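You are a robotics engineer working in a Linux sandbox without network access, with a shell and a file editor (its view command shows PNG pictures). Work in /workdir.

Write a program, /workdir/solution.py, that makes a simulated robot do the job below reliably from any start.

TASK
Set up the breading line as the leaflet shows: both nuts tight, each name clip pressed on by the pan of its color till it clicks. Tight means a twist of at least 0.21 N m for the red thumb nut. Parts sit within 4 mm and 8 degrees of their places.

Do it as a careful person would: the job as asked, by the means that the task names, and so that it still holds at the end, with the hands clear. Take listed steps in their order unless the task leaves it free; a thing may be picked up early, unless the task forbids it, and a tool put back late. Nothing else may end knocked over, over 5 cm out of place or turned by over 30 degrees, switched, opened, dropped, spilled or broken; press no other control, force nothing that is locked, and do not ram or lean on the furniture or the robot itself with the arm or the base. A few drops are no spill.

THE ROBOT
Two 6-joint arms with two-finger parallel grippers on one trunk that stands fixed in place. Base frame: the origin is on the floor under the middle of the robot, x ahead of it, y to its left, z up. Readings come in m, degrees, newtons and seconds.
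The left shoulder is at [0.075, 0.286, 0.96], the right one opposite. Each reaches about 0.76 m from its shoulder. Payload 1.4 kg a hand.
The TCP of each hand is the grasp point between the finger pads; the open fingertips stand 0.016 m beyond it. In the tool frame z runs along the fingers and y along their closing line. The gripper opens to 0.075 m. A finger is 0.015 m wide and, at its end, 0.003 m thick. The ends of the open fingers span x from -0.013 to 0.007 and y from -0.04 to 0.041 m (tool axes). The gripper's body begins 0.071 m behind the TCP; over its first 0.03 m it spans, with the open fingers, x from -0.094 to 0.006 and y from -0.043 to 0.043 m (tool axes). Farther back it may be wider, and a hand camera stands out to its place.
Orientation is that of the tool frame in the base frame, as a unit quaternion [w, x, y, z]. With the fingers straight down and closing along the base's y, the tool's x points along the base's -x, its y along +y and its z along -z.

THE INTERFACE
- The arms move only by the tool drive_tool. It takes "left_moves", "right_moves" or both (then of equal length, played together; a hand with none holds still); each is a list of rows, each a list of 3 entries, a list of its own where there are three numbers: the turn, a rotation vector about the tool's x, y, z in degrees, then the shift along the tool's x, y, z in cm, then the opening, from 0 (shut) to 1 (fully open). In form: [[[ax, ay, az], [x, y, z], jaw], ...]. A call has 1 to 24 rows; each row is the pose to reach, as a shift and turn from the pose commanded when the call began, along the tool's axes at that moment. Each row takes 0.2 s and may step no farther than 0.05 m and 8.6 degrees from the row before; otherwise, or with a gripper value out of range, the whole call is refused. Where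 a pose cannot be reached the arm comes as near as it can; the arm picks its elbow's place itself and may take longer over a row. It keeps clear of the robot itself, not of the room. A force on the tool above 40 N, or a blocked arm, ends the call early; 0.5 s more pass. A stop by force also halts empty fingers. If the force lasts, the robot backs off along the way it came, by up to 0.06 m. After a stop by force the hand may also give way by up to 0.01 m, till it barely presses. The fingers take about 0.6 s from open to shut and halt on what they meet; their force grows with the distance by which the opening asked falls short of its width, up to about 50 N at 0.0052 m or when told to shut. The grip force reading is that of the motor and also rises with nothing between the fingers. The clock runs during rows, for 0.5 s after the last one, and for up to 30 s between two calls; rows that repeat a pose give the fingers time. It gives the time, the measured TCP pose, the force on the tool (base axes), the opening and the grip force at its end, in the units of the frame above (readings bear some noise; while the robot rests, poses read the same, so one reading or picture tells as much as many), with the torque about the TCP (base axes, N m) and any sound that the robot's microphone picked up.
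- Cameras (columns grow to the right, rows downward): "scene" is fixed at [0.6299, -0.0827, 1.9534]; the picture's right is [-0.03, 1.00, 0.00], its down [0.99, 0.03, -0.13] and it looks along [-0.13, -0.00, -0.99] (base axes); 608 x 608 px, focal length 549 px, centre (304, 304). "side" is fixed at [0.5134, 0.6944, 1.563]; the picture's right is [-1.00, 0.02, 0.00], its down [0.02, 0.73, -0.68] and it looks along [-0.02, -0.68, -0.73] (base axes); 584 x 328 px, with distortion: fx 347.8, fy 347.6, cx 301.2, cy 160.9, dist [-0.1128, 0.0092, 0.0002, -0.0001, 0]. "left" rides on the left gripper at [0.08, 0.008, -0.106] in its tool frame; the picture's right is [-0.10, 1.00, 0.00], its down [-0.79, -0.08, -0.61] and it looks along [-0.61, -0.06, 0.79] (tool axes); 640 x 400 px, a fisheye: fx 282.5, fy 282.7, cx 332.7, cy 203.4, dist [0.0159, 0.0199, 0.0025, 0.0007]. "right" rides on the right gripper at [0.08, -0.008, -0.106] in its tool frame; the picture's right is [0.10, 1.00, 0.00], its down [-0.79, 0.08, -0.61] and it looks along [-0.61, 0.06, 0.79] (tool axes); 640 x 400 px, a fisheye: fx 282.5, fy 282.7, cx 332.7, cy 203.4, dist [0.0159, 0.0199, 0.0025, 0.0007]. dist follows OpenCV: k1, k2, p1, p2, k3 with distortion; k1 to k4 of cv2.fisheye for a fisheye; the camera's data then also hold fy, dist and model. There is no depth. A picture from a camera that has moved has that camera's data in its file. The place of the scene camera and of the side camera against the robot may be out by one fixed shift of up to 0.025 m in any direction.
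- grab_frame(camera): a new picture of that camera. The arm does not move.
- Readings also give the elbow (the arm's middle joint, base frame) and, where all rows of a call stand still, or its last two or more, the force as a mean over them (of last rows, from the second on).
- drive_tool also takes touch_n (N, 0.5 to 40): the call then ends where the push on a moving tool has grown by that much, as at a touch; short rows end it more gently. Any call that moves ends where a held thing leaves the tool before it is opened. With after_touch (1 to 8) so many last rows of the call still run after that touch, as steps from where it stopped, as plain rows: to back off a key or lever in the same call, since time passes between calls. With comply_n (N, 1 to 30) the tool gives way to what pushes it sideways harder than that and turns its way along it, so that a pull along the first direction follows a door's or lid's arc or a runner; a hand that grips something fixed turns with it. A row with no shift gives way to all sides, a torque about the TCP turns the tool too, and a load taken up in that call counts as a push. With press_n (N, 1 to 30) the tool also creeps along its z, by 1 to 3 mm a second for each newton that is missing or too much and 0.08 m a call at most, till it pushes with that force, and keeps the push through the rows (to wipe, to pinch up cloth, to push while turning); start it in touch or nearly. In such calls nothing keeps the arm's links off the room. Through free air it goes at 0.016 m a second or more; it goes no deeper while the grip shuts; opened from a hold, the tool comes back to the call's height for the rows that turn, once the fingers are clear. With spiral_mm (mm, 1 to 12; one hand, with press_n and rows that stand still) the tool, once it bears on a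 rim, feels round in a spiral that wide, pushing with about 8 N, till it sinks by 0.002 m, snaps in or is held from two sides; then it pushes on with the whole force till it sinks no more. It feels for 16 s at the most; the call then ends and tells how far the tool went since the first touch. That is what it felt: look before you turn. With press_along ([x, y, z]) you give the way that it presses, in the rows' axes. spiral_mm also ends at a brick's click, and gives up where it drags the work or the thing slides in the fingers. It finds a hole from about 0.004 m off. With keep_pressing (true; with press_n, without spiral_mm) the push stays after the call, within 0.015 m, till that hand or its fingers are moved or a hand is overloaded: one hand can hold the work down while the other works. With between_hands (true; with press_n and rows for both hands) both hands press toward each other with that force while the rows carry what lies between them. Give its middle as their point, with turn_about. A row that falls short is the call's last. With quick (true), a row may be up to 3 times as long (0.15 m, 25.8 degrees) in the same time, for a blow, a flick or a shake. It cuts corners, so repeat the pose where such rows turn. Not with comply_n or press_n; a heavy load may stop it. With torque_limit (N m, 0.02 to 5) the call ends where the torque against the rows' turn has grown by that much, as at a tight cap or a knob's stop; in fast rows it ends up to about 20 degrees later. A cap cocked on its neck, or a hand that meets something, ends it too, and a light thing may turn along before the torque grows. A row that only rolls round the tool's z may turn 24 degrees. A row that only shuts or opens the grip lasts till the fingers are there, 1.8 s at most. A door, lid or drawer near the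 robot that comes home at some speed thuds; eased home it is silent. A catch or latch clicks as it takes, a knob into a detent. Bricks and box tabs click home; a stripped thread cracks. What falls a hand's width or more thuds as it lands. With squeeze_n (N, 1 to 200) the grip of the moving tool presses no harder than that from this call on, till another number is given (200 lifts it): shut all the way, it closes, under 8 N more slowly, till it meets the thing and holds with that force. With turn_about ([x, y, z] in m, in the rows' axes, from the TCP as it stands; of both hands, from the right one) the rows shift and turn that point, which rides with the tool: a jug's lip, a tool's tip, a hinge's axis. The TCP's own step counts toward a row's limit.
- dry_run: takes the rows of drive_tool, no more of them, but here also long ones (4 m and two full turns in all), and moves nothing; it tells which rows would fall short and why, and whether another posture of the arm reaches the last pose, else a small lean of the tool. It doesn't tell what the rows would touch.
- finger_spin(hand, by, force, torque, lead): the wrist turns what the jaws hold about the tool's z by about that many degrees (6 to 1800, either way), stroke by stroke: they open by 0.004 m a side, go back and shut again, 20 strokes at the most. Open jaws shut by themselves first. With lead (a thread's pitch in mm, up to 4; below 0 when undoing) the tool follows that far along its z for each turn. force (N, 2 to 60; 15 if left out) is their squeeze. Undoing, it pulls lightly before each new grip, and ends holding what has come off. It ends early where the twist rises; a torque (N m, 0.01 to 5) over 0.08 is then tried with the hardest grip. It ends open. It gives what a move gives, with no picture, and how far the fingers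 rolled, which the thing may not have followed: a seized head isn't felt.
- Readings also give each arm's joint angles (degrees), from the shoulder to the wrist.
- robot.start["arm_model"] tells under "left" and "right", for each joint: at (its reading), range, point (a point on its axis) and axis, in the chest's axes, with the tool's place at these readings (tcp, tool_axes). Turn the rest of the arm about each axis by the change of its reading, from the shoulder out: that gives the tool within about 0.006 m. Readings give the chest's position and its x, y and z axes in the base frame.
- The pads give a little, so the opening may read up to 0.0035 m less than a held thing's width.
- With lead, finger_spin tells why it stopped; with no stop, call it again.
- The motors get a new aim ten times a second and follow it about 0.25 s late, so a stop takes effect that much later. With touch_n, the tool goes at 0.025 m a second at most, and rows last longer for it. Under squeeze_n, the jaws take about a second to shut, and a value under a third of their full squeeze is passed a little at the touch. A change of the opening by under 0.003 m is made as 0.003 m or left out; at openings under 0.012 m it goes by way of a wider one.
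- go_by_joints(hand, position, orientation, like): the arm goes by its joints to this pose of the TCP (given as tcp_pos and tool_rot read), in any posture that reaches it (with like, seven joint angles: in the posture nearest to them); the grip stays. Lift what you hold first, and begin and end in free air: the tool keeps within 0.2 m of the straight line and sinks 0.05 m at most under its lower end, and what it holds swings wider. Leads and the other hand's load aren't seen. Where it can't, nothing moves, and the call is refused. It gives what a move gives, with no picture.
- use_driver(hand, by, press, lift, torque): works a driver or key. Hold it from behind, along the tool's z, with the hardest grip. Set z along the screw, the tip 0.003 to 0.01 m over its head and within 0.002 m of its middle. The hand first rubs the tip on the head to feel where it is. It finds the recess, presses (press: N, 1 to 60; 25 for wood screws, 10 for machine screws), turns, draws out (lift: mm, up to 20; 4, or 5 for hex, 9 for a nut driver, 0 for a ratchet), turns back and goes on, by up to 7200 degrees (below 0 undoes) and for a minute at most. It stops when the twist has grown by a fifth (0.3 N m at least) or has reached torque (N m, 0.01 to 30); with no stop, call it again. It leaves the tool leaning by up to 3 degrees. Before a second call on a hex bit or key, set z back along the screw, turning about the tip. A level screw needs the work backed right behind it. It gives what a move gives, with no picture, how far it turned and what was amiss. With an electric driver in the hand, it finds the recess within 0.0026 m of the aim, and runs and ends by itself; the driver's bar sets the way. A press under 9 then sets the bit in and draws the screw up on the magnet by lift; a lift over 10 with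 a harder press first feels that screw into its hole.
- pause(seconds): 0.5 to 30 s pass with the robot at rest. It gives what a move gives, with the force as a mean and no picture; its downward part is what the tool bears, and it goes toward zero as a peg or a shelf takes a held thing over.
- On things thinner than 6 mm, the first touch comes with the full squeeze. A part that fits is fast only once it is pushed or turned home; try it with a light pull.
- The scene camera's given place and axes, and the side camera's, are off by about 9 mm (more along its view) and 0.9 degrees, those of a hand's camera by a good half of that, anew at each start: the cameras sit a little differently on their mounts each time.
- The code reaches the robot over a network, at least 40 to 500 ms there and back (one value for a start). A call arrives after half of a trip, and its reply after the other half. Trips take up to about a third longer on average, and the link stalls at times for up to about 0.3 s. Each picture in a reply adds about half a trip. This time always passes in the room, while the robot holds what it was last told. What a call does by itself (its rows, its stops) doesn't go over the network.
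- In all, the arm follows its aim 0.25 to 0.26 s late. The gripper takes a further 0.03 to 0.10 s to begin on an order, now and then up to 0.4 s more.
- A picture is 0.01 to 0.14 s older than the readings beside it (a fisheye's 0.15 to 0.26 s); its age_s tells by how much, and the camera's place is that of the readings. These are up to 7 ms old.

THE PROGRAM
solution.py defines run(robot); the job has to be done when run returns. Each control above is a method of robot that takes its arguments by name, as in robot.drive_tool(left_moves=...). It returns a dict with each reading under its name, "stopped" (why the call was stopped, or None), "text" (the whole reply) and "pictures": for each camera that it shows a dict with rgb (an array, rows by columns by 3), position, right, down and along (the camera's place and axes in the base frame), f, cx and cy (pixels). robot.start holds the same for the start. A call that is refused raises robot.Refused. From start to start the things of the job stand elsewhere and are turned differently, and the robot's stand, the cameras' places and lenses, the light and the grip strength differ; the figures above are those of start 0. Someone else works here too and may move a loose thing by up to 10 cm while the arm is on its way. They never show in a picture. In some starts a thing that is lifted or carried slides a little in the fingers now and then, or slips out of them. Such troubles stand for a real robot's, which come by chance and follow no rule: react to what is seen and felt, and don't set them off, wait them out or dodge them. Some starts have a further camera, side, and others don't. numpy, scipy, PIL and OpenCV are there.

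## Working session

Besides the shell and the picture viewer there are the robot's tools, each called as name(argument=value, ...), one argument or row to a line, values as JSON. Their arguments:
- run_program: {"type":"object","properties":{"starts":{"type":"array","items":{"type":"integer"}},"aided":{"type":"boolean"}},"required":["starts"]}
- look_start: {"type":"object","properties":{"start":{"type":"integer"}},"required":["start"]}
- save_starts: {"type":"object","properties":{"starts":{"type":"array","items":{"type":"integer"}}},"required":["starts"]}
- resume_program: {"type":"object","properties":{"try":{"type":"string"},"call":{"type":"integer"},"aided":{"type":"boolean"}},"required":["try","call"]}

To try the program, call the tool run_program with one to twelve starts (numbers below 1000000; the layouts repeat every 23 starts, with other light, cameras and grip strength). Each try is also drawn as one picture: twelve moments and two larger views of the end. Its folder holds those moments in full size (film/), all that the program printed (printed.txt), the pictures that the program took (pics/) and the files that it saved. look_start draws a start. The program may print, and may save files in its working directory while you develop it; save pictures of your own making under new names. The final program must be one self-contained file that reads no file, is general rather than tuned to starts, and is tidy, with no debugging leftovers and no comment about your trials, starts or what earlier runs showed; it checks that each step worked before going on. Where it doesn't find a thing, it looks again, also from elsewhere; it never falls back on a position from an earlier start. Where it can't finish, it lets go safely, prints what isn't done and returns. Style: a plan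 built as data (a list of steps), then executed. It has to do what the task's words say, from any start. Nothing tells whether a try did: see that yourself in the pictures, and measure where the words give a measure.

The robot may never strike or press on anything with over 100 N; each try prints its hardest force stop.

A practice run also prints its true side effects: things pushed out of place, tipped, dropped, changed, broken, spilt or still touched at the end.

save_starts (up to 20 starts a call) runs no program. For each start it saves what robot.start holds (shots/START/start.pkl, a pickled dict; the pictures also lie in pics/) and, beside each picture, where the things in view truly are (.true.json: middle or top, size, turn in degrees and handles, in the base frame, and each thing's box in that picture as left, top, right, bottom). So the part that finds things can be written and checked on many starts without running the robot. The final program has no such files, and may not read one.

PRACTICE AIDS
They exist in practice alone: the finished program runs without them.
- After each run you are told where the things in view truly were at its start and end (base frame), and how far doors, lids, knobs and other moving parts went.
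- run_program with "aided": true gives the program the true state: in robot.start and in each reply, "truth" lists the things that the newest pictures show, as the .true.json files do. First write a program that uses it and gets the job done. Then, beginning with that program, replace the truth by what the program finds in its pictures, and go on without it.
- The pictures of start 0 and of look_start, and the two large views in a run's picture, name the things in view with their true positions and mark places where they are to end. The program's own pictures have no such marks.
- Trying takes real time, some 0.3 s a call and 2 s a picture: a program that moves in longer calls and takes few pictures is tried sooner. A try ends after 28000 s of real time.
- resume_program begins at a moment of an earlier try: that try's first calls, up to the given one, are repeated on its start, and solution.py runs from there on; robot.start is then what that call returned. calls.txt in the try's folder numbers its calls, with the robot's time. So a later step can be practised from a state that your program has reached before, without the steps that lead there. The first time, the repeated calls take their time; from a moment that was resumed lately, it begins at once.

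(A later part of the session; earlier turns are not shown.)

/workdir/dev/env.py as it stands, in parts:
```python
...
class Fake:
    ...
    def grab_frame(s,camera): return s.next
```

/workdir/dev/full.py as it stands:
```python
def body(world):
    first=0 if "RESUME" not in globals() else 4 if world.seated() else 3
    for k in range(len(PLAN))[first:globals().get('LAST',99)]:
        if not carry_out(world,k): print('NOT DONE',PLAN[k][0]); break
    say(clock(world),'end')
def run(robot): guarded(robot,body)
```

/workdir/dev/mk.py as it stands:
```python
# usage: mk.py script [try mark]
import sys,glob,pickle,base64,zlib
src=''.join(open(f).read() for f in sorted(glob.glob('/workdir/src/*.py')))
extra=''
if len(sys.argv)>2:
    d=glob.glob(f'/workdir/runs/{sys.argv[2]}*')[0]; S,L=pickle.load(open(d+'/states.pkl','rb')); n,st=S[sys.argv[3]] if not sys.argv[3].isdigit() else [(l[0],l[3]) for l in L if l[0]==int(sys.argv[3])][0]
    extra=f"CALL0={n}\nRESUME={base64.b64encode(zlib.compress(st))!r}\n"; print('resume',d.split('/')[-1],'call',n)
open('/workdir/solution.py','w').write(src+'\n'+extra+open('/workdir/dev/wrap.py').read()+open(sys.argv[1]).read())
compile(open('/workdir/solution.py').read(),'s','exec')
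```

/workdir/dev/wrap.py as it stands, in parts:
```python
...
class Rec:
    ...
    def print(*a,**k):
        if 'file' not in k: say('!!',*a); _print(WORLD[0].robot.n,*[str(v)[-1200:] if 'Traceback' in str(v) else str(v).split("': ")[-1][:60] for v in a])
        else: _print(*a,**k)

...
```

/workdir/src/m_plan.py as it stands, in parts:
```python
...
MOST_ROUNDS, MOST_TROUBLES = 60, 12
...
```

View /workdir/runs/057_start1013/film.png

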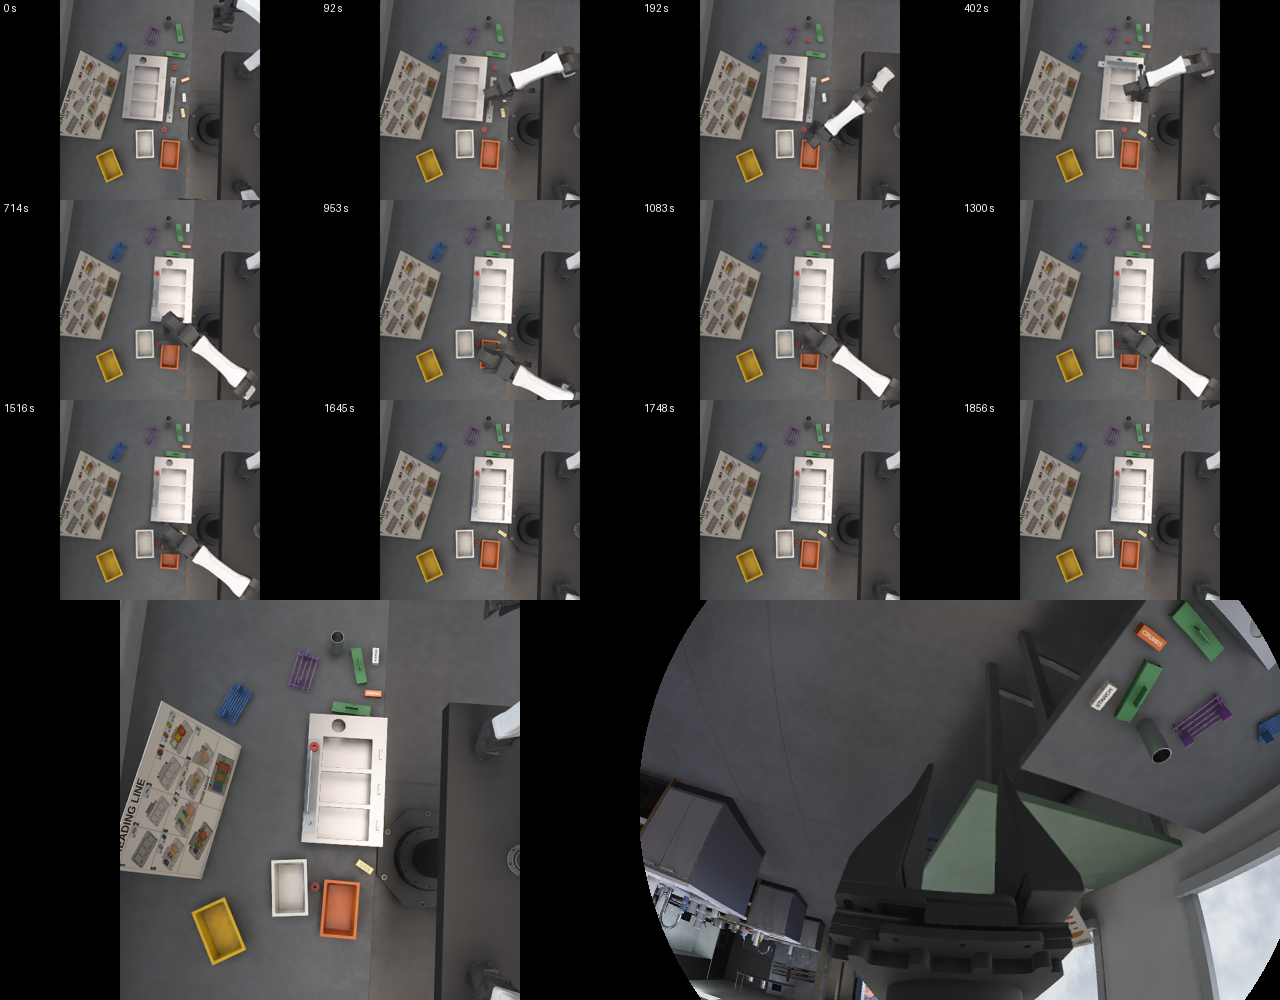

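View /workdir/runs/057_start1014/film.png

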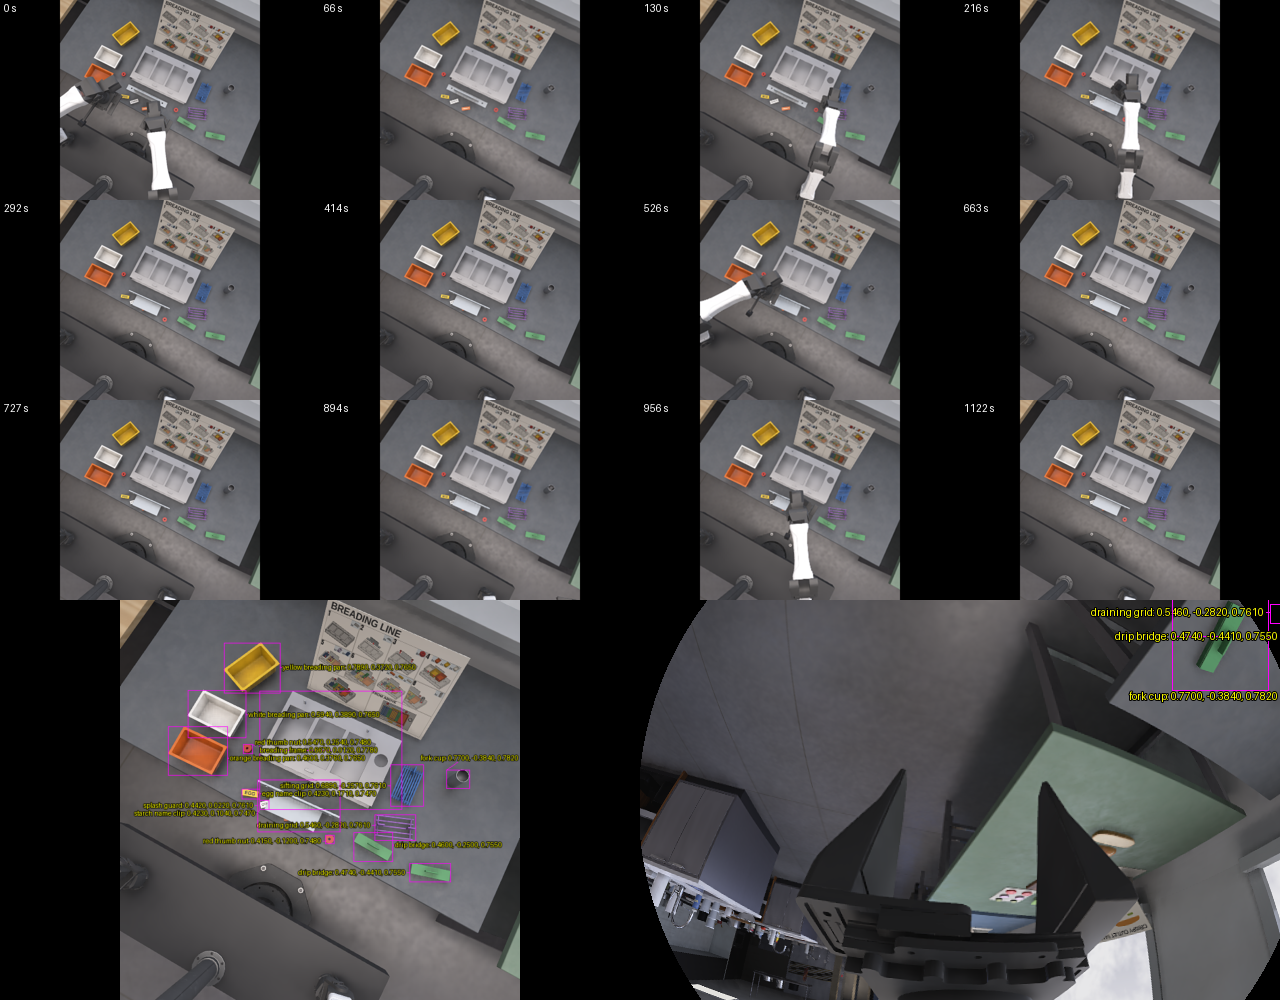

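View /workdir/runs/057_start1021/film.png

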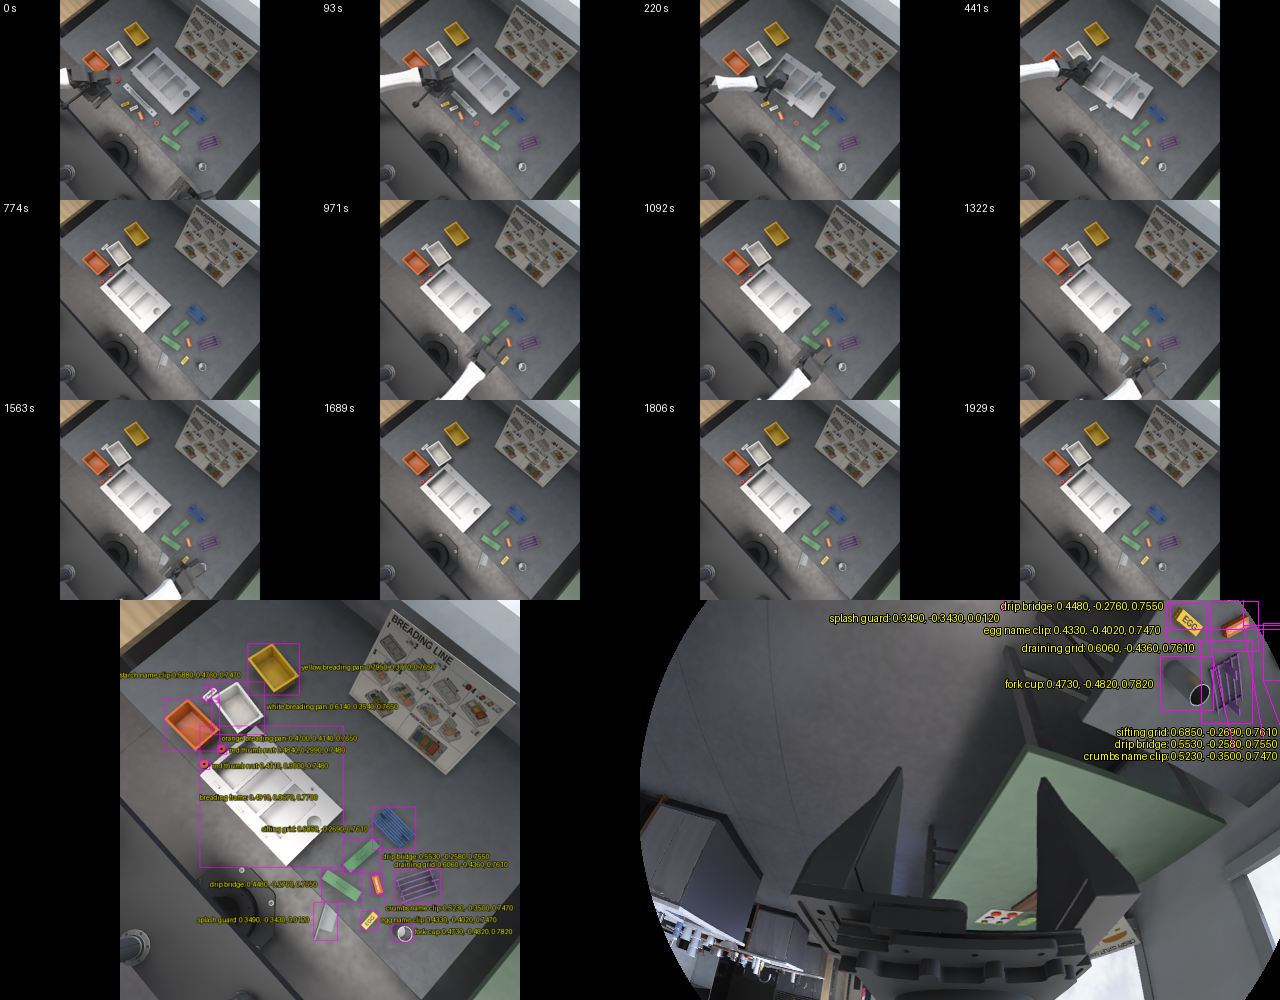

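```bash
cd /workdir && sed -n '225,275p' runs/057_start1013/calls.txt | tr '\n' ';'; echo; cat dev/env.py | head -70; cat dev/ev.py
```

```text
225 550.1 s grab_frame;226 552.5 s drive_tool;227 554.7 s drive_tool;228 554.8 s grab_frame;229 557.2 s drive_tool;230 559.0 s drive_tool;231 559.1 s grab_frame;232 561.5 s drive_tool;233 561.6 s grab_frame;234 564.2 s drive_tool;235 564.4 s grab_frame;236 566.8 s drive_tool;237 568.2 s drive_tool;238 569.5 s drive_tool;239 572.4 s drive_tool;240 572.5 s grab_frame;241 579.4 s drive_tool;242 582.0 s drive_tool;243 587.6 s drive_tool;244 590.0 s drive_tool;245 590.1 s grab_frame;246 594.6 s drive_tool;247 594.7 s grab_frame;248 600.0 s drive_tool;249 600.2 s grab_frame;250 601.6 s drive_tool;251 604.2 s drive_tool;252 604.4 s grab_frame;253 611.5 s drive_tool;254 611.6 s grab_frame;255 619.0 s drive_tool;256 624.5 s drive_tool;257 629.9 s drive_tool;258 630.8 s drive_tool;259 636.2 s drive_tool;260 637.1 s drive_tool;261 642.5 s drive_tool;262 643.3 s drive_tool;263 643.4 s grab_frame;264 648.0 s drive_tool;265 649.1 s go_by_joints;266 655.4 s drive_tool;267 656.4 s go_by_joints;268 657.8 s drive_tool;269 658.8 s drive_tool;270 662.1 s drive_tool;271 667.6 s drive_tool;272 670.8 s drive_tool;273 670.9 s grab_frame;274 677.5 s grab_frame;275 684.2 s drive_tool;
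import pickle,json,glob,sys,time,os
for _f in [f[9:] for f in sorted(glob.glob('/workdir/src/*.py'))]+['dev/models.py']: exec(compile(open('/workdir/'+_f).read(),_f,'exec'))
def wrap(d,p=360): return (d+p/2)%p-p/2
np.set_printoptions(suppress=True,precision=2,linewidth=220)
def load(s): return pickle.load(open(f'/workdir/shots/{s}/start.pkl','rb'))
def truth(s):
    out={}
    for c in ('scene','side','left','right'):
        try: t=json.load(open(f'/workdir/shots/{s}/pics/000_{c}.true.json'))['things']
        except FileNotFoundError: continue
        for o in t: out[(o['name'],tuple(o['centre']))]=o
    return [o for o in out.values() if o['name'] in KIND]
def toolpose(d,h):
    q=d[h+'_tool_rot']; return pose(d[h+'_tcp_pos'],Rotation.from_quat([q[1],q[2],q[3],q[0]]).as_matrix())
def g6(v): return np.r_[v[:3]/MM,v[3:]/DEG]
def draw(fit,sc=2,rot=True,gamma=0.8):
    im=cv2.resize((255*(fit.view.rgb/255.)**gamma).astype('u1'),None,fx=sc,fy=sc,interpolation=cv2.INTER_CUBIC)
    if len(fit.owner)>=10:
        px=fit.linearise(fit.state)[0]
        for p,m in zip(px,getattr(fit,'match',np.zeros(len(px)))):
            cv2.circle(im,tuple(int(v) for v in ((p+.5)*sc-.5)*8),6,(0,255,0) if m>0.3 else (255,0,255),-1,cv2.LINE_AA,3)
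    return im[::-1,::-1].copy() if rot and fit.view.fisheye else im
def sheet(ims,nc,out='/workdir/v/a.png'):
    h=max(i.shape[0] for i in ims);w=max(i.shape[1] for i in ims)
    ims=[cv2.copyMakeBorder(i,0,h-i.shape[0],0,w-i.shape[1],0) for i in ims]
    while len(ims)%nc: ims.append(np.zeros_like(ims[0]))
    cv2.imwrite(out,np.vstack([np.hstack(ims[i:i+nc]) for i in range(0,len(ims),nc)])[...,::-1])
def rough_mask(view,tool,opening):
    cam=inverse(view.stated)@tool
    g=opening/2/MM
    hulls=[[(x,s*(g+y),z) for x,y,z in[(8,-2,20),(-14,-2,20),(8,5,20),(-14,5,20),(10,-3,-70),(-90,-3,-70),(10,32,-60),(-90,32,-60)]] for s in(-1,1)]
    hulls+=[[(x,y,z) for x in(-100,10) for y in(-62,62) for z in(-66,-160)]]
    for h in hulls:
        h=np.array(h)*MM; t=np.linspace(0,1,7)[:,None,None,None]
        P=(h[:,None]*t+h[None]*(1-t)).reshape(-1,3)
        cv2.fillConvexPoly(view.usable,cv2.convexHull(view.project(apply(cam,P)).astype('i4')),0)
def ray(view,px):
    p=(np.asarray(px,float)-view.centre)/view.focal; r=length(p); a=r.copy() if np.ndim(r) else r
    if view.fisheye:
        for _ in range(20): a=r/np.polyval([*view.dist[3::-1],1],a**2)
        return np.r_[p/r*np.sin(a),np.cos(a)]
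    return unit(np.r_[p,1])
def runlog(name): return pickle.load(open(f'/workdir/runs/{name}/log.pkl','rb'))
SH={k:build(k) for k in PAR}
def scene_fit(s,view):
    bodies=[Body(o['name'],SH[KIND[o['name']]],true_pose(o),spread(.5,.2,.1,.3)) for o in truth(s%23)]
    return Fit(view,view.stated,np.diag(spread(14,16,.6,.6)**2),bodies).solve(NEAR)
def scenes():
    for s in range(40): yield s,View(load(s)['pictures']['scene'])
    for f in sorted(glob.glob('/workdir/runs/01[23]_*')):
        st,log=runlog(os.path.basename(f)); yield int(f.split('start')[1]),View([d for n,k,d in log if n=='grab_frame' and k['camera']=='scene'][0]['pictures']['scene'])
TN={'frame':'breading frame','white pan':'white breading pan','yellow pan':'yellow breading pan','orange pan':'orange breading pan','guard':'splash guard','bridge':'drip bridge','nut':'red thumb nut','egg clip':'egg name clip','crumbs clip':'crumbs name clip','starch clip':'starch name clip','cup':'fork cup'}
def tname(n): n=n.rstrip(' 12'); return TN.get(n,n)
def true_of(part,things,to_true=np.eye(4)):
    return min([o for o in things if o['name']==tname(part.name)],key=lambda o:length(true_pose(o)[:2,3]-(to_true@part.pose)[:2,3]))
class Fake:
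    def __init__(s,start): s.start=start; s.next=None
    def grab_frame(s,camera): return s.next
# ev.py run : final true errors of the parts, from aided logs
import pickle,sys,glob,numpy as np
NOM={'breading frame':[(27.5,1.5,778)],'splash guard':[(0,100,835)],'red thumb nut':[(-110,98,812),(110,98,812)],'white breading pan':[(-105,0,776)],'yellow breading pan':[(0,0,776)],'orange breading pan':[(105,0,776)],
'sifting grid':[(-105,0,776)],'draining grid':[(0,0,776)],'drip bridge':[(-52.5,0,805),(52.5,0,805)],'starch name clip':[(-105,-98,805)],'egg name clip':[(0,-98,805)],'crumbs name clip':[(105,-98,805)],'fork cup':[(187.5,30,788)]}
def R(a): a=np.radians(a); return np.array([[np.cos(a),-np.sin(a)],[np.sin(a),np.cos(a)]])
def errors(T,frame=False):
    f=[o for o in T if o['name']=='breading frame'][0]; yaw=f['yaw']; org=np.array(f['centre'][:2])*1000-R(yaw)@(27.5,1.5)
    def rows():
        out=[]
        for o in T:
            if o['name'] not in NOM: continue
            p=np.r_[(np.array(o['centre'][:2])*1000-org)@R(yaw),o['centre'][2]*1000]; n=min(NOM[o['name']],key=lambda n:np.linalg.norm(p-n)); out.append((o,np.array(n,float),p-n))
        return out
    for _ in range(2):
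        A=[];b=[]
        for o,n,e in rows():
            if any(k in o['name'] for k in('frame','nut','clip')) and np.abs(e).max()<4: A+=[[1,0,-n[1]],[0,1,n[0]]]; b+=list(e[:2])
        A+=[[0,0,50]]; b+=[0]
        x=np.linalg.lstsq(np.array(A,float),np.array(b),rcond=None)[0]; org=org+R(yaw)@x[:2]; yaw+=np.degrees(x[2])
    if frame: return org/1000,yaw
    return [(o['name'],e,0 if 'nut' in o['name'] or 'cup' in o['name'] else (o['yaw']-yaw+(180 if 'guard' in o['name'] else 90))%(360 if 'guard' in o['name'] else 180)-(180 if 'guard' in o['name'] else 90),o['tilt']) for o,n,e in rows()]
def line(T):
    E=errors(T); return '%2d '%len(E)+' '.join('%s%s(%.0f,%.0f,%.0f|%.0f,%d)'%('**' if np.linalg.norm(e)>3.5 or np.hypot(y,t)>7 else '',n.split()[0][:3]+n.split()[-1][:1],*e,y,t) for n,e,y,t in E if np.linalg.norm(e)>1.9 or np.hypot(y,t)>2.9)
if __name__=='__main__':
  for d in sorted(glob.glob(f'/workdir/runs/{sys.argv[1]}_start*')):
    if not glob.glob(d+'/log.pkl'): continue
    st,log=pickle.load(open(d+'/log.pkl','rb')); last={}
    for n,k,r in log:
        if r and r.get('truth'):
            by={}
            for o in r['truth']: by.setdefault(o['name'],[]).append(o)
            last.update({a:b for a,b in by.items() if len(b)>=len(last.get(a,[]))})
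    print(d.split('start')[1],line(sum(last.values(),[]))[:330])
```

```bash
cd /workdir && cat > dev/short.py <<'E'
LAST=6; MOST_TROUBLES=2
E
cat dev/full.py >> dev/short.py && python dev/mk.py dev/short.py && awk '{printf "%s:%s%s ", $1,int($2),substr($4,1,2)}' runs/057_start1021/calls.txt | cut -c1400-3300
```

```text
387gr 155:395dr 156:396gr 157:399dr 158:399gr 159:402dr 160:403gr 161:404dr 162:407dr 163:407gr 164:413dr 165:413gr 166:417dr 167:417gr 168:419dr 169:421dr 170:422dr 171:424dr 172:424gr 173:432dr 174:435dr 175:440dr 176:443dr 177:443gr 178:447dr 179:447gr 180:451dr 181:451gr 182:452dr 183:455dr 184:457dr 185:457gr 186:465dr 187:466dr 188:466gr 189:470dr 190:471gr 191:473dr 192:474dr 193:476dr 194:478dr 195:478gr 196:490dr 197:491dr 198:491gr 199:495dr 200:497dr 201:497gr 202:500dr 203:503dr 204:505dr 205:507dr 206:507gr 207:509dr 208:511dr 209:512dr 210:514dr 211:516dr 212:517dr 213:519dr 214:521dr 215:522dr 216:524dr 217:526dr 218:527dr 219:529dr 220:530dr 221:532dr 222:534dr 223:535dr 224:537dr 225:539dr 226:540dr 227:542dr 228:544dr 229:546dr 230:547dr 231:550dr 232:551gr 233:559dr 234:562dr 235:568dr 236:571dr 237:571gr 238:575dr 239:577dr 240:577gr 241:581dr 242:581gr 243:583dr 244:584dr 245:586dr 246:588dr 247:589dr 248:591dr 249:593dr 250:595dr 251:596dr 252:599dr 253:600gr 254:608dr 255:611dr 256:617dr 257:619dr 258:619gr 259:629dr 260:630dr 261:632dr 262:638dr 263:641dr 264:641gr 265:652gr 266:661dr 267:662dr 268:662gr 269:676dr 270:676gr 271:695dr 272:695gr 273:714dr 274:714gr 275:738dr 276:738gr 277:763dr 278:764dr 279:767dr 280:772dr 281:774dr 282:774gr 283:785gr 284:794dr 285:795dr 286:796gr 287:809dr 288:810dr 289:816dr 290:816gr 291:832dr 292:832gr 293:849dr 294:849gr 295:871dr 296:871gr 297:896dr 298:897dr 299:900dr 300:905dr 301:905gr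 302:915gr 303:923dr 304:923gr 305:936dr 306:936gr 307:953dr 308:953gr 309:970dr 310:970gr 311:993dr 312:993gr 313:1017dr 314:1019dr 315:1021dr 316:1026dr 317:1026gr 318:1036gr 319:1044dr 320:1044gr 321:1056dr 322:1056gr 323:1073dr 324:1073gr 325:1092dr 326:1092gr 327:1111dr 328:1111gr 329:1135dr 330:1136dr 331:1138dr 332:1143dr 333:1143gr 334:1152gr 335:1160dr 336:1160gr 337:1170dr 338:1170gr 339:1182dr 340:1183gr 341:119
```

run_program(
  starts=[1013,1014,1021],
  aided=true,
)

```text
start 1013: the program ran to its end; ended at 937 s after 306 calls; force stops 0; side effects: none; picture: runs/058_start1013/film.png
truly, at the start (base frame, m): breading frame middle [0.603, -0.205, 0.778], turned -91.0 degrees; white breading pan middle [0.579, 0.123, 0.765], turned 6.0 degrees; yellow breading pan middle [0.766, 0.255, 0.765], turned 29.0 degrees; orange breading pan middle [0.432, 0.171, 0.765], turned -1.0 degrees; sifting grid middle [0.804, -0.425, 0.761], turned -23.0 degrees; draining grid middle [0.595, -0.55, 0.761], turned 169.0 degrees; drip bridge middle [0.435, -0.434, 0.755], turned 86.0 degrees; drip bridge middle [0.42, -0.58, 0.755], turned 13.0 degrees; fork cup middle [0.495, -0.629, 0.782], turned -169.0 degrees; splash guard middle [0.443, -0.149, 0.777], turned -92.0 degrees; starch name clip middle [0.366, -0.165, 0.747], turned -83.0 degrees; egg name clip middle [0.369, -0.072, 0.747], turned 103.0 degrees; crumbs name clip middle [0.366, -0.276, 0.747], turned 25.0 degrees; red thumb nut middle [0.473, 0.034, 0.748], turned 137.0 degrees; red thumb nut middle [0.437, -0.346, 0.748], turned 158.0 degrees
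truly, at the end (base frame, m): breading frame middle [0.442, -0.202, 0.778], turned -90.0 degrees; white breading pan middle [0.579, 0.123, 0.765], turned 6.0 degrees; yellow breading pan middle [0.766, 0.255, 0.765], turned 29.0 degrees; orange breading pan middle [0.432, 0.171, 0.765], turned -1.0 degrees; sifting grid middle [0.804, -0.425, 0.761], turned -23.0 degrees; draining grid middle [0.595, -0.55, 0.761], turned 169.0 degrees; drip bridge middle [0.435, -0.434, 0.755], turned 86.0 degrees; drip bridge middle [0.42, -0.58, 0.755], turned 13.0 degrees; fork cup middle [0.495, -0.629, 0.782], turned -169.0 degrees; splash guard middle [0.539, -0.173, 0.835], turned -90.0 degrees; starch name clip middle [0.367, -0.615, 0.747], turned 90.0 degrees; egg name clip middle [0.366, 0.049, 0.747], turned -30.0 degrees; crumbs name clip middle [0.368, -0.49, 0.747], turned 1.0 degrees; red thumb nut middle [0.537, -0.064, 0.819], turned 92.0 degrees; red thumb nut middle [0.539, -0.284, 0.819], turned -173.0 degrees; breading line leaflet middle [0.9, -0.102, 0.873], turned -100.0 degrees

start 1014: the program ran to its end; ended at 1473 s after 454 calls; force stops 0; side effects: none; picture: runs/058_start1014/film.png
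truly, at the start (base frame, m): breading frame middle [0.667, 0.012, 0.778], turned -87.0 degrees; white breading pan middle [0.594, 0.389, 0.765], turned 1.0 degrees; yellow breading pan middle [0.789, 0.372, 0.765], turned -112.0 degrees; orange breading pan middle [0.46, 0.376, 0.765], turned -177.0 degrees; sifting grid middle [0.689, -0.257, 0.761], turned 94.0 degrees; draining grid middle [0.546, -0.282, 0.761], turned 21.0 degrees; drip bridge middle [0.474, -0.441, 0.755], turned -163.0 degrees; drip bridge middle [0.46, -0.25, 0.755], turned -1.0 degrees; fork cup middle [0.77, -0.384, 0.782], turned -160.0 degrees; splash guard middle [0.494, 0.053, 0.777], turned 92.0 degrees; starch name clip middle [0.424, 0.104, 0.747], turned -44.0 degrees; egg name clip middle [0.423, 0.171, 0.747], turned -71.0 degrees; crumbs name clip middle [0.42, 0.017, 0.747], turned -54.0 degrees; red thumb nut middle [0.547, 0.254, 0.748], turned -79.0 degrees; red thumb nut middle [0.502, -0.154, 0.748], turned -153.0 degrees
truly, at the end (base frame, m): breading frame middle [0.497, 0.032, 0.778], turned -88.0 degrees; white breading pan middle [0.594, 0.389, 0.765], turned 1.0 degrees; yellow breading pan middle [0.789, 0.372, 0.765], turned -112.0 degrees; orange breading pan middle [0.46, 0.376, 0.765], turned -177.0 degrees; sifting grid middle [0.689, -0.257, 0.761], turned 94.0 degrees; draining grid middle [0.546, -0.282, 0.761], turned 21.0 degrees; drip bridge middle [0.474, -0.441, 0.755], turned -163.0 degrees; drip bridge middle [0.46, -0.25, 0.755], turned -1.0 degrees; fork cup middle [0.77, -0.384, 0.782], turned -160.0 degrees; splash guard middle [0.594, 0.063, 0.835], turned -88.0 degrees; starch name clip middle [0.665, 0.258, 0.747], turned 1.0 degrees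; egg name clip middle [0.418, -0.209, 0.747], turned -90.0 degrees; crumbs name clip middle [0.418, -0.355, 0.747], turned -90.0 degrees; red thumb nut middle [0.589, 0.172, 0.819], turned -45.0 degrees; red thumb nut middle [0.595, -0.048, 0.819], turned -80.0 degrees; breading line leaflet middle [0.935, -0.017, 0.873], turned -87.0 degrees

start 1021: the program ran to its end; ended at 1157 s after 382 calls; force stops 0; side effects: none; picture: runs/058_start1021/film.png
truly, at the start (base frame, m): breading frame middle [0.696, 0.017, 0.778], turned -92.0 degrees; white breading pan middle [0.614, 0.354, 0.765], turned -9.0 degrees; yellow breading pan middle [0.795, 0.377, 0.765], turned 171.0 degrees; orange breading pan middle [0.47, 0.414, 0.765], turned 0.0 degrees; sifting grid middle [0.685, -0.269, 0.761], turned -3.0 degrees; draining grid middle [0.606, -0.436, 0.761], turned -118.0 degrees; drip bridge middle [0.553, -0.258, 0.755], turned -94.0 degrees; drip bridge middle [0.448, -0.276, 0.755], turned 11.0 degrees; fork cup middle [0.473, -0.482, 0.782], turned 114.0 degrees; splash guard middle [0.501, 0.046, 0.777], turned -90.0 degrees; starch name clip middle [0.437, 0.031, 0.747], turned 160.0 degrees; egg name clip middle [0.416, 0.087, 0.747], turned -22.0 degrees; crumbs name clip middle [0.434, -0.033, 0.747], turned 69.0 degrees; red thumb nut middle [0.489, 0.239, 0.748], turned -27.0 degrees; red thumb nut middle [0.47, -0.135, 0.748], turned 7.0 degrees
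truly, at the end (base frame, m): breading frame middle [0.49, -0.009, 0.778], turned -89.0 degrees; white breading pan middle [0.614, 0.354, 0.765], turned -9.0 degrees; yellow breading pan middle [0.795, 0.377, 0.765], turned 171.0 degrees; orange breading pan middle [0.47, 0.414, 0.765], turned 0.0 degrees; sifting grid middle [0.685, -0.269, 0.761], turned -3.0 degrees; draining grid middle [0.606, -0.436, 0.761], turned -118.0 degrees; drip bridge middle [0.553, -0.258, 0.755], turned -94.0 degrees; drip bridge middle [0.448, -0.276, 0.755], turned 11.0 degrees; fork cup middle [0.473, -0.482, 0.782], turned 114.0 degrees; splash guard middle [0.587, 0.02, 0.835], turned -89.0 degrees; starch name clip middle [0.464, 0.28, 0.747], turned -149.0 degrees; egg name clip middle [0.411, 0.262, 0.747], turned -60.0 degrees; crumbs name clip middle [0.524, -0.347, 0.747], turned 60.0 degrees; red thumb nut middle [0.585, 0.13, 0.819], turned -81.0 degrees; red thumb nut middle [0.588, -0.09, 0.819], turned 81.0 degrees
285 the nut 2 is not where it was expected
```

```bash
cd /workdir && cat > dev/peek.py <<'E'
import pickle
def run(robot):
    s=robot.start
    for k,v in s.items():
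        if any(t in k for t in('tcp_pos','joint','opening','stopped','heard','ft_force')): print(k,v)
    print(s['text'][:300])
    out={}
    for c in('scene','left','right'):
        r=robot.grab_frame(camera=c); out[c]=r
        for o in r.get('truth') or []:
            if c=='scene' and any(t in o['name'] for t in('guard','frame','nut')): print(o['name'],o['centre'],o['yaw'],o['tilt'])
    pickle.dump((s,out),open('peek.pkl','wb'))
E
cp dev/peek.py solution.py
```

```text
(no output)
```

resume_program(
  try="057_start1021",
  call=253,
  aided=true,
)

```text
start 1021: the program ran to its end; ended at 601 s after 3 calls; force stops 0; side effects: bl guard on the floor; picture: runs/059_start1021/film.png
truly, at the start (base frame, m): breading frame middle [0.696, 0.017, 0.778], turned -92.0 degrees; white breading pan middle [0.614, 0.354, 0.765], turned -9.0 degrees; yellow breading pan middle [0.795, 0.377, 0.765], turned 171.0 degrees; orange breading pan middle [0.47, 0.414, 0.765], turned 0.0 degrees; sifting grid middle [0.685, -0.269, 0.761], turned -3.0 degrees; draining grid middle [0.606, -0.436, 0.761], turned -118.0 degrees; drip bridge middle [0.553, -0.258, 0.755], turned -94.0 degrees; drip bridge middle [0.448, -0.276, 0.755], turned 11.0 degrees; fork cup middle [0.473, -0.482, 0.782], turned 114.0 degrees; splash guard middle [0.501, 0.046, 0.777], turned -90.0 degrees; starch name clip middle [0.437, 0.031, 0.747], turned 160.0 degrees; egg name clip middle [0.416, 0.087, 0.747], turned -22.0 degrees; crumbs name clip middle [0.434, -0.033, 0.747], turned 69.0 degrees; red thumb nut middle [0.489, 0.239, 0.748], turned -27.0 degrees; red thumb nut middle [0.47, -0.135, 0.748], turned 7.0 degrees
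truly, at the end (base frame, m): breading frame middle [0.491, 0.067, 0.778], turned -91.0 degrees; white breading pan middle [0.614, 0.354, 0.765], turned -9.0 degrees; yellow breading pan middle [0.795, 0.377, 0.765], turned 171.0 degrees; orange breading pan middle [0.47, 0.414, 0.765], turned 0.0 degrees; sifting grid middle [0.685, -0.269, 0.761], turned -3.0 degrees; draining grid middle [0.606, -0.436, 0.761], turned -118.0 degrees; drip bridge middle [0.553, -0.258, 0.755], turned -94.0 degrees; drip bridge middle [0.448, -0.276, 0.755], turned 11.0 degrees; fork cup middle [0.473, -0.482, 0.782], turned 114.0 degrees; splash guard middle [0.349, -0.343, 0.012], turned -153.0 degrees; starch name clip middle [0.588, 0.476, 0.747], turned -179.0 degrees; egg name clip middle [0.433, -0.402, 0.747], turned 1.0 degrees; crumbs name clip middle [0.523, -0.35, 0.747], turned 60.0 degrees; red thumb nut middle [0.484, 0.299, 0.748], turned -161.0 degrees; red thumb nut middle [0.411, 0.3, 0.748], turned 112.0 degrees
stopped None
left_tcp_pos [0.1322, 0.5685, 1.063]
left_ft_force [-0.2, 0.7, 0.6]
left_opening 0.0529
left_joint angles [-75.1, -0.2, 0.0, 84.9, 80.2, 89.8, 0.1]
right_tcp_pos [0.393, -0.0269, 0.8536]
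right_ft_force [0.9, -0.3, -0.2]
right_opening 0.0531
right_joint angles [37.9, 32.3, 0.0, 91.6, 41.9, 74.8, -50.5]
taken
breading frame [0.491, 0.067, 0.778] -91.0 0
splash guard [0.349, -0.343, 0.012] -153.0 99
red thumb nut [0.484, 0.299, 0.748] -161.0 0
red thumb nut [0.411, 0.3, 0.748] 112.0 0
```

```bash
cd /workdir; ls runs/059_start1021 runs/059_start1021/film; ls runs/059_start1021/pics | wc -l; ls runs/059_start1021/pics | tail -20 | tr '\n' ' '
```

```text
runs/059_start1021:
calls.txt
film
film.png
peek.pkl
pics
printed.txt
solution.py

runs/059_start1021/film:
00_0s.png
01_23s.png
02_69s.png
03_93s.png
04_133s.png
05_172s.png
06_220s.png
07_283s.png
08_354s.png
09_417s.png
10_518s.png
11_601s.png
8
294_right.json 294_right.png 295_scene.json 295_scene.png 296_left.json 296_left.png 297_right.json 297_right.png 
```

```bash
cd /workdir && python - <<'E'
import cv2,numpy as np
d='runs/059_start1021/film/'
ims=[cv2.imread(d+f) for f in('09_417s.png','10_518s.png','11_601s.png')]
print(ims[0].shape)
cv2.imwrite('v/a.png',np.hstack(ims))
E
```

```text
(400, 640, 3)
```

View /workdir/v/a.png

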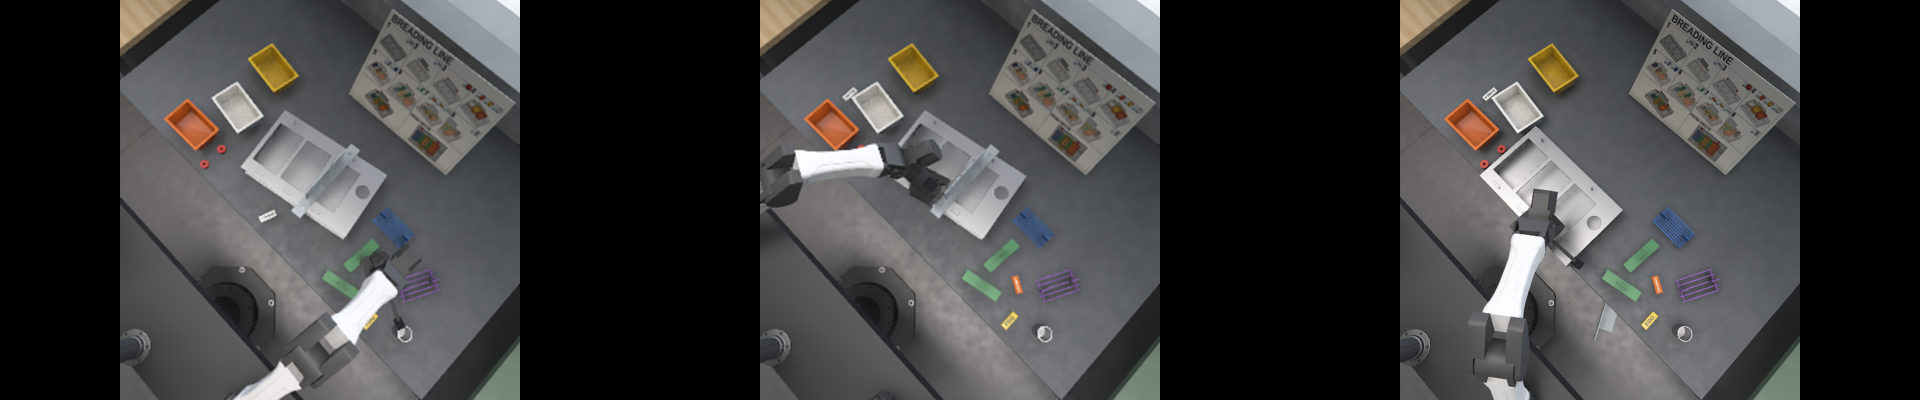

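```bash
cd /workdir && grep -v "look " runs/058_start1021/trace.txt | cut -c1-170 | sed -n 1,75p; cat dev/t_person.py
```

```text
  24  132s   look_down_on -> 
  24  132s move guard left p50 h0 t0 cost 26.5 spot 0.70 -0.01 0.80
  43  205s   pick -> open 3.4 off [ 0.1 -0.1  0.6  0.2 -0.7  0.2] 0.78/115
  50  231s   close_in -> guard (52.4 0.2 z68.2 yaw89.8 tilt0.7) 0.65/115 TRUE(51 -1 z67 yaw90 tilt1)
  51  234s let_go guard (52.4 0.2 z68.2 yaw89.8 tilt0.7) 0.65/115 TRUE(49 0 z58 yaw91 tilt0)
  55  240s   let_go -> guard (50.3 3.6 z58.0 yaw90.2 tilt0.3) 0.65/123 TRUE(49 0 z58 yaw91 tilt0)
  55  240s tow_frame left p41 h0 from 0.706 0.041 -92 to 0.626 0.035 -82
  84  305s   tow_frame -> 0.636 0.043 -80.9 0.72 TRUE 0.626 0.047 -80
  84  305s move nut 1 right p0 h7 t0 cost 5.7 spot 0.42 -0.40 0.74
  98  363s   pick -> open 26.5 off [ 0.3 -1.1 -1.1  0.4 -0.  -0. ] 0.76/35
 102  374s   close_in -> nut 1 (409.1 -280.8 z12.0 yaw20.6 tilt0.6) 0.82/35 TRUE(407 -283 z11 yaw27 tilt0)
 103  377s let_go nut 1 (409.1 -280.8 z12.0 yaw20.6 tilt0.6) 0.82/35 TRUE(406 -286 z0 yaw27 tilt1)
 107  382s   let_go -> nut 1 (408.5 -283.8 z0.7 yaw21.0 tilt0.2) 0.77/55 TRUE(406 -286 z0 yaw28 tilt0)
 107  382s move egg clip left p0 h0 t0 cost 5.3 spot 0.42 0.26 0.74
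 119  422s   pick -> open 19.1 off [ 0.6  0.   0.3  0.  -0.4  0.2] 0.82/41
 125  440s   close_in -> egg clip (-248.0 -171.8 z9.3 yaw-159.2 tilt0.3) 0.81/41 TRUE(-248 -170 z8 yaw21 tilt0)
 126  443s let_go egg clip (-248.0 -171.8 z9.3 yaw-159.2 tilt0.3) 0.81/41 TRUE(-249 -174 z1 yaw21 tilt1)
 130  447s   let_go -> egg clip (-249.9 -176.5 z1.2 yaw-160.0 tilt0.2) 0.87/63 TRUE(-249 -174 z0 yaw20 tilt0)
 130  447s move crumbs clip right p10 h0 t0 cost 5.3 spot 0.53 -0.35 0.74
 143  485s   pick -> open 19.1 off [ 0.1  0.1 -0.3 -0.7 -0.3 -0.2] 0.75/37
 147  500s   close_in -> crumbs clip (371.7 -165.7 z10.8 yaw141.1 tilt0.3) 0.79/37 TRUE(370 -168 z11 yaw140 tilt0)
 148  503s let_go crumbs clip (371.7 -165.7 z10.8 yaw141.1 tilt0.3) 0.79/37 TRUE(370 -169 z0 yaw140 tilt1)
 152  508s   let_go -> crumbs clip (371.8 -166.4 z-0.7 yaw140.2 tilt0.3) 0.86/59 TRUE(370 -169 z0 yaw140 tilt0)
 152  508s move starch clip left p10 h0 t0 cost 6.1 spot 0.48 0.28 0.74
 166  553s   pick -> open 19.1 off [ 0.7 -0.  -0.8 -0.1 -0.5  0.3] 0.89/40
 170  569s   close_in -> starch clip (-256.0 -115.4 z13.1 yaw-69.0 tilt0.3) 0.90/40 TRUE(-257 -113 z12 yaw-69 tilt0)
 171  572s let_go starch clip (-256.0 -115.4 z13.1 yaw-69.0 tilt0.3) 0.90/40 TRUE(-259 -119 z1 yaw-69 tilt1)
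 175  578s   let_go -> starch clip (-256.9 -121.6 z1.0 yaw-68.1 tilt0.1) 0.82/64 TRUE(-258 -119 z0 yaw-69 tilt0)
 175  578s tow_frame right p41 h14 from 0.636 0.045 -81 to 0.502 0.028 -91
 217  682s   tow_frame -> 0.513 0.024 -92.9 0.55 TRUE 0.503 0.024 -92
 217  682s tow_frame right p20 h10 from 0.513 0.024 -93 to 0.486 0.018 -90
 238  730s   tow_frame -> 0.497 0.016 -89.7 0.70 TRUE 0.488 0.018 -89
 243  756s   look_down_on -> 
 243  756s   check_guard -> guard (47.7 10.3 z58.8 yaw92.5 tilt0.4) 0.76/211 TRUE(46 10 z58 yaw92 tilt0)
 243  756s move guard left p35 h0 t0 cost 4.6 seat
 254  802s   pick -> open 3.4 off [ 1.2 -0.   2.5  0.1  0.6  0.2] 0.55/124
 276  858s   close_in -> guard (0.7 99.9 z80.6 yaw0.0 tilt8.2) 0.53/124 TRUE(-1 97 z76 yaw0 tilt9)
 279  862s let_go guard (2.9 96.8 z60.9 yaw-0.3 tilt6.6) 0.55/116 TRUE(0 95 z58 yaw0 tilt7)
 283  872s   let_go -> guard (0.2 97.2 z58.5 yaw-0.0 tilt0.1) 0.52/159 TRUE(0 99 z58 yaw0 tilt0)
 283  872s move nut 2 left p28 h8 t0 cost 1.2 seat
!! Trouble in 'set the thumb nuts on the studs': the nut 2 is not where it was expected
 285  892s recover 
 291  907s hunt nut 2
 292  907s    lay nut 2 (-215 102 z9 yaw90 tilt0)
 294  929s   look_down_on -> gu:0.70/157:1,1,0
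 294  929s    lay nut 2 (-215 102 z9 yaw90 tilt0)
 294  929s   hunt -> nut 2 (-215 102 z9 yaw90 tilt0) TRUE(-216 103 z8 yaw67 tilt0)
 296  944s   recover -> 0.87 0.85 0.82 0.76 0.77 0.84 0.85 0.87 0.87 0.85 0.89 0.70 0.82
 296  944s move nut 1 right p35 h11 t0 cost 2.4 seat
 306  977s   pick -> open 26.5 off [ 0.9 -0.3 -0.5 -0.2 -0.2  0. ] 0.73/39
 315 1002s   close_in -> nut 1 (109.6 98.6 z79.6 yaw165.7 tilt0.2) 0.68/39 TRUE(111 98 z80 yaw173 tilt1)
 319 1009s   next_offset -> [-3.   1.5] after [ 0.   0.  10.8] TRUE(110 97 z75 yaw173 tilt1)
 324 1020s   close_in -> nut 1 (107.4 100.6 z79.9 yaw164.4 tilt0.8) 0.63/39 TRUE(109 100 z80 yaw171 tilt1)
 327 1025s   next_offset -> [-1.5  1. ] after [-3.   1.5 11.7] TRUE(109 99 z76 yaw171 tilt1)
 333 1039s   close_in -> nut 1 (108.8 100.5 z80.2 yaw165.3 tilt0.2) 0.65/39 TRUE(110 100 z81 yaw171 tilt0)
 340 1060s   held_fast -> True nut 1 (108.7 98.4 z71.0 yaw165.6 tilt0.5) 0.70/39 TRUE(110 98 z71 yaw170 tilt0)
 340 1060s let_go nut 1 (108.7 98.4 z71.0 yaw165.6 tilt0.5) 0.70/39 TRUE(110 98 z71 yaw170 tilt0)
 344 1065s   let_go -> nut 1 (108.8 98.7 z70.8 yaw165.0 tilt0.1) 0.78/57 TRUE(110 98 z71 yaw170 tilt0)
 344 1065s move nut 2 left p28 h0 t0 cost 4.6 seat
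 361 1111s   pick -> open 26.5 off [ 0.5  0.1  0.  -0.3 -0.4 -0. ] 0.66/44
 371 1136s   close_in -> nut 2 (-109.4 99.2 z79.7 yaw30.1 tilt0.4) 0.67/42 TRUE(-110 100 z79 yaw8 tilt1)
 378 1152s   held_fast -> True nut 2 (-109.8 98.0 z71.9 yaw29.8 tilt1.0) 0.65/44 TRUE(-110 99 z71 yaw8 tilt0)
 378 1152s let_go nut 2 (-109.8 98.0 z71.9 yaw29.8 tilt1.0) 0.65/44 TRUE(-110 99 z71 yaw8 tilt0)
 382 1157s   let_go -> nut 2 (-109.6 97.8 z72.0 yaw30.0 tilt0.7) 0.70/59 TRUE(-110 99 z71 yaw8 tilt0)
 382 1157s end
import pickle,glob,numpy as np,sys
for d in sorted(sum([glob.glob(f'/workdir/runs/{r}_start*') for r in sys.argv[1:]],[])):
    try: st,log=pickle.load(open(d+'/log.pkl','rb'))
    except Exception: continue
    log=[l for l in log if l[0]!='note']; last={}; tcp={}; n0=len(open(d+'/calls.txt').read().strip().split('\n'))-len(log)
    for k,(n,a,r) in enumerate(log):
        old=dict(tcp)
        for h in('left','right'):
            if h+'_tcp_pos' in r: tcp[h]=np.array(r[h+'_tcp_pos'])
        by={}
        for o in r.get('truth') or []: by.setdefault(o['name'],[]).append(o)
        for name,L in by.items():
            if name in last and len(last[name][1])>=len(L) and old:
                for o in L:
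                    p=min(last[name][1],key=lambda p:np.linalg.norm(np.subtract(p['centre'],o['centre']))); m=np.subtract(o['centre'],p['centre'])
                    d0=min(np.linalg.norm(t-p['centre']) for t in old.values()); d1=min(np.linalg.norm(t-o['centre']) for t in tcp.values())
                    if np.linalg.norm(m)>.025 and min(d0,d1)>.09 and name!='breading frame' and k-last[name][0]<3:
                        print(d.split('/')[-1],n0+k+1,'%.0fs'%r.get('time_s',0),name,p['centre'],m.round(3),'yaw',p['yaw'],o['yaw'],'d %.2f %.2f'%(d0,d1))
            if len(L)>=len(last.get(name,(0,[]))[1]) : last[name]=(k,L)
```

resume_program(
  try="057_start1021",
  call=232,
  aided=true,
)

```text
start 1021: the program ran to its end; ended at 552 s after 3 calls; force stops 0; side effects: bl guard on the floor; picture: runs/060_start1021/film.png
truly, at the start (base frame, m): breading frame middle [0.696, 0.017, 0.778], turned -92.0 degrees; white breading pan middle [0.614, 0.354, 0.765], turned -9.0 degrees; yellow breading pan middle [0.795, 0.377, 0.765], turned 171.0 degrees; orange breading pan middle [0.47, 0.414, 0.765], turned 0.0 degrees; sifting grid middle [0.685, -0.269, 0.761], turned -3.0 degrees; draining grid middle [0.606, -0.436, 0.761], turned -118.0 degrees; drip bridge middle [0.553, -0.258, 0.755], turned -94.0 degrees; drip bridge middle [0.448, -0.276, 0.755], turned 11.0 degrees; fork cup middle [0.473, -0.482, 0.782], turned 114.0 degrees; splash guard middle [0.501, 0.046, 0.777], turned -90.0 degrees; starch name clip middle [0.437, 0.031, 0.747], turned 160.0 degrees; egg name clip middle [0.416, 0.087, 0.747], turned -22.0 degrees; crumbs name clip middle [0.434, -0.033, 0.747], turned 69.0 degrees; red thumb nut middle [0.489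, 0.239, 0.748], turned -27.0 degrees; red thumb nut middle [0.47, -0.135, 0.748], turned 7.0 degrees
truly, at the end (base frame, m): breading frame middle [0.502, 0.062, 0.778], turned -87.0 degrees; white breading pan middle [0.614, 0.354, 0.765], turned -9.0 degrees; yellow breading pan middle [0.795, 0.377, 0.765], turned 171.0 degrees; orange breading pan middle [0.47, 0.414, 0.765], turned 0.0 degrees; sifting grid middle [0.685, -0.269, 0.761], turned -3.0 degrees; draining grid middle [0.606, -0.436, 0.761], turned -118.0 degrees; drip bridge middle [0.553, -0.258, 0.755], turned -94.0 degrees; drip bridge middle [0.448, -0.276, 0.755], turned 11.0 degrees; fork cup middle [0.473, -0.482, 0.782], turned 114.0 degrees; splash guard middle [0.349, -0.343, 0.012], turned -153.0 degrees; starch name clip middle [0.588, 0.476, 0.747], turned -179.0 degrees; egg name clip middle [0.433, -0.402, 0.747], turned 1.0 degrees; crumbs name clip middle [0.523, -0.35, 0.747], turned 60.0 degrees; red thumb nut middle [0.484, 0.299, 0.748], turned -161.0 degrees; red thumb nut middle [0.411, 0.3, 0.748], turned 112.0 degrees
stopped None
left_tcp_pos [0.4041, 0.0568, 0.8628]
left_ft_force [0.4, 0.2, -0.3]
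left_opening 0.0529
left_joint angles [28.9, 21.5, 0.0, 110.0, 23.0, 62.0, -53.2]
right_tcp_pos [0.133, -0.5687, 1.0634]
right_ft_force [1.0, -0.4, 0.7]
right_opening 0.0281
right_joint angles [-74.7, -0.3, 0.0, 84.9, 80.0, 90.2, 0.4]
taken
breading frame [0.502, 0.062, 0.778] -87.0 0
splash guard [0.349, -0.343, 0.012] -153.0 99
red thumb nut [0.484, 0.299, 0.748] -161.0 0
red thumb nut [0.411, 0.3, 0.748] 112.0 0
```

```bash
cd /workdir; ls runs/060_start1021/film | tr '\n' ' '; python - <<'E'
import cv2,numpy as np,glob
d='runs/060_start1021/film/'
fs=sorted(glob.glob(d+'*'))[-3:]+['runs/059_start1021/film/10_518s.png']
ims=[cv2.resize(cv2.imread(f)[60:360,130:450],None,fx=2,fy=2,interpolation=cv2.INTER_CUBIC) for f in fs]
cv2.imwrite('v/a.png',np.vstack([np.hstack(ims[:2]),np.hstack(ims[2:])]))
E
```

```text
00_0s.png 01_23s.png 02_62s.png 03_93s.png 04_133s.png 05_172s.png 06_208s.png 07_267s.png 08_335s.png 09_417s.png 10_491s.png 11_552s.png 
```

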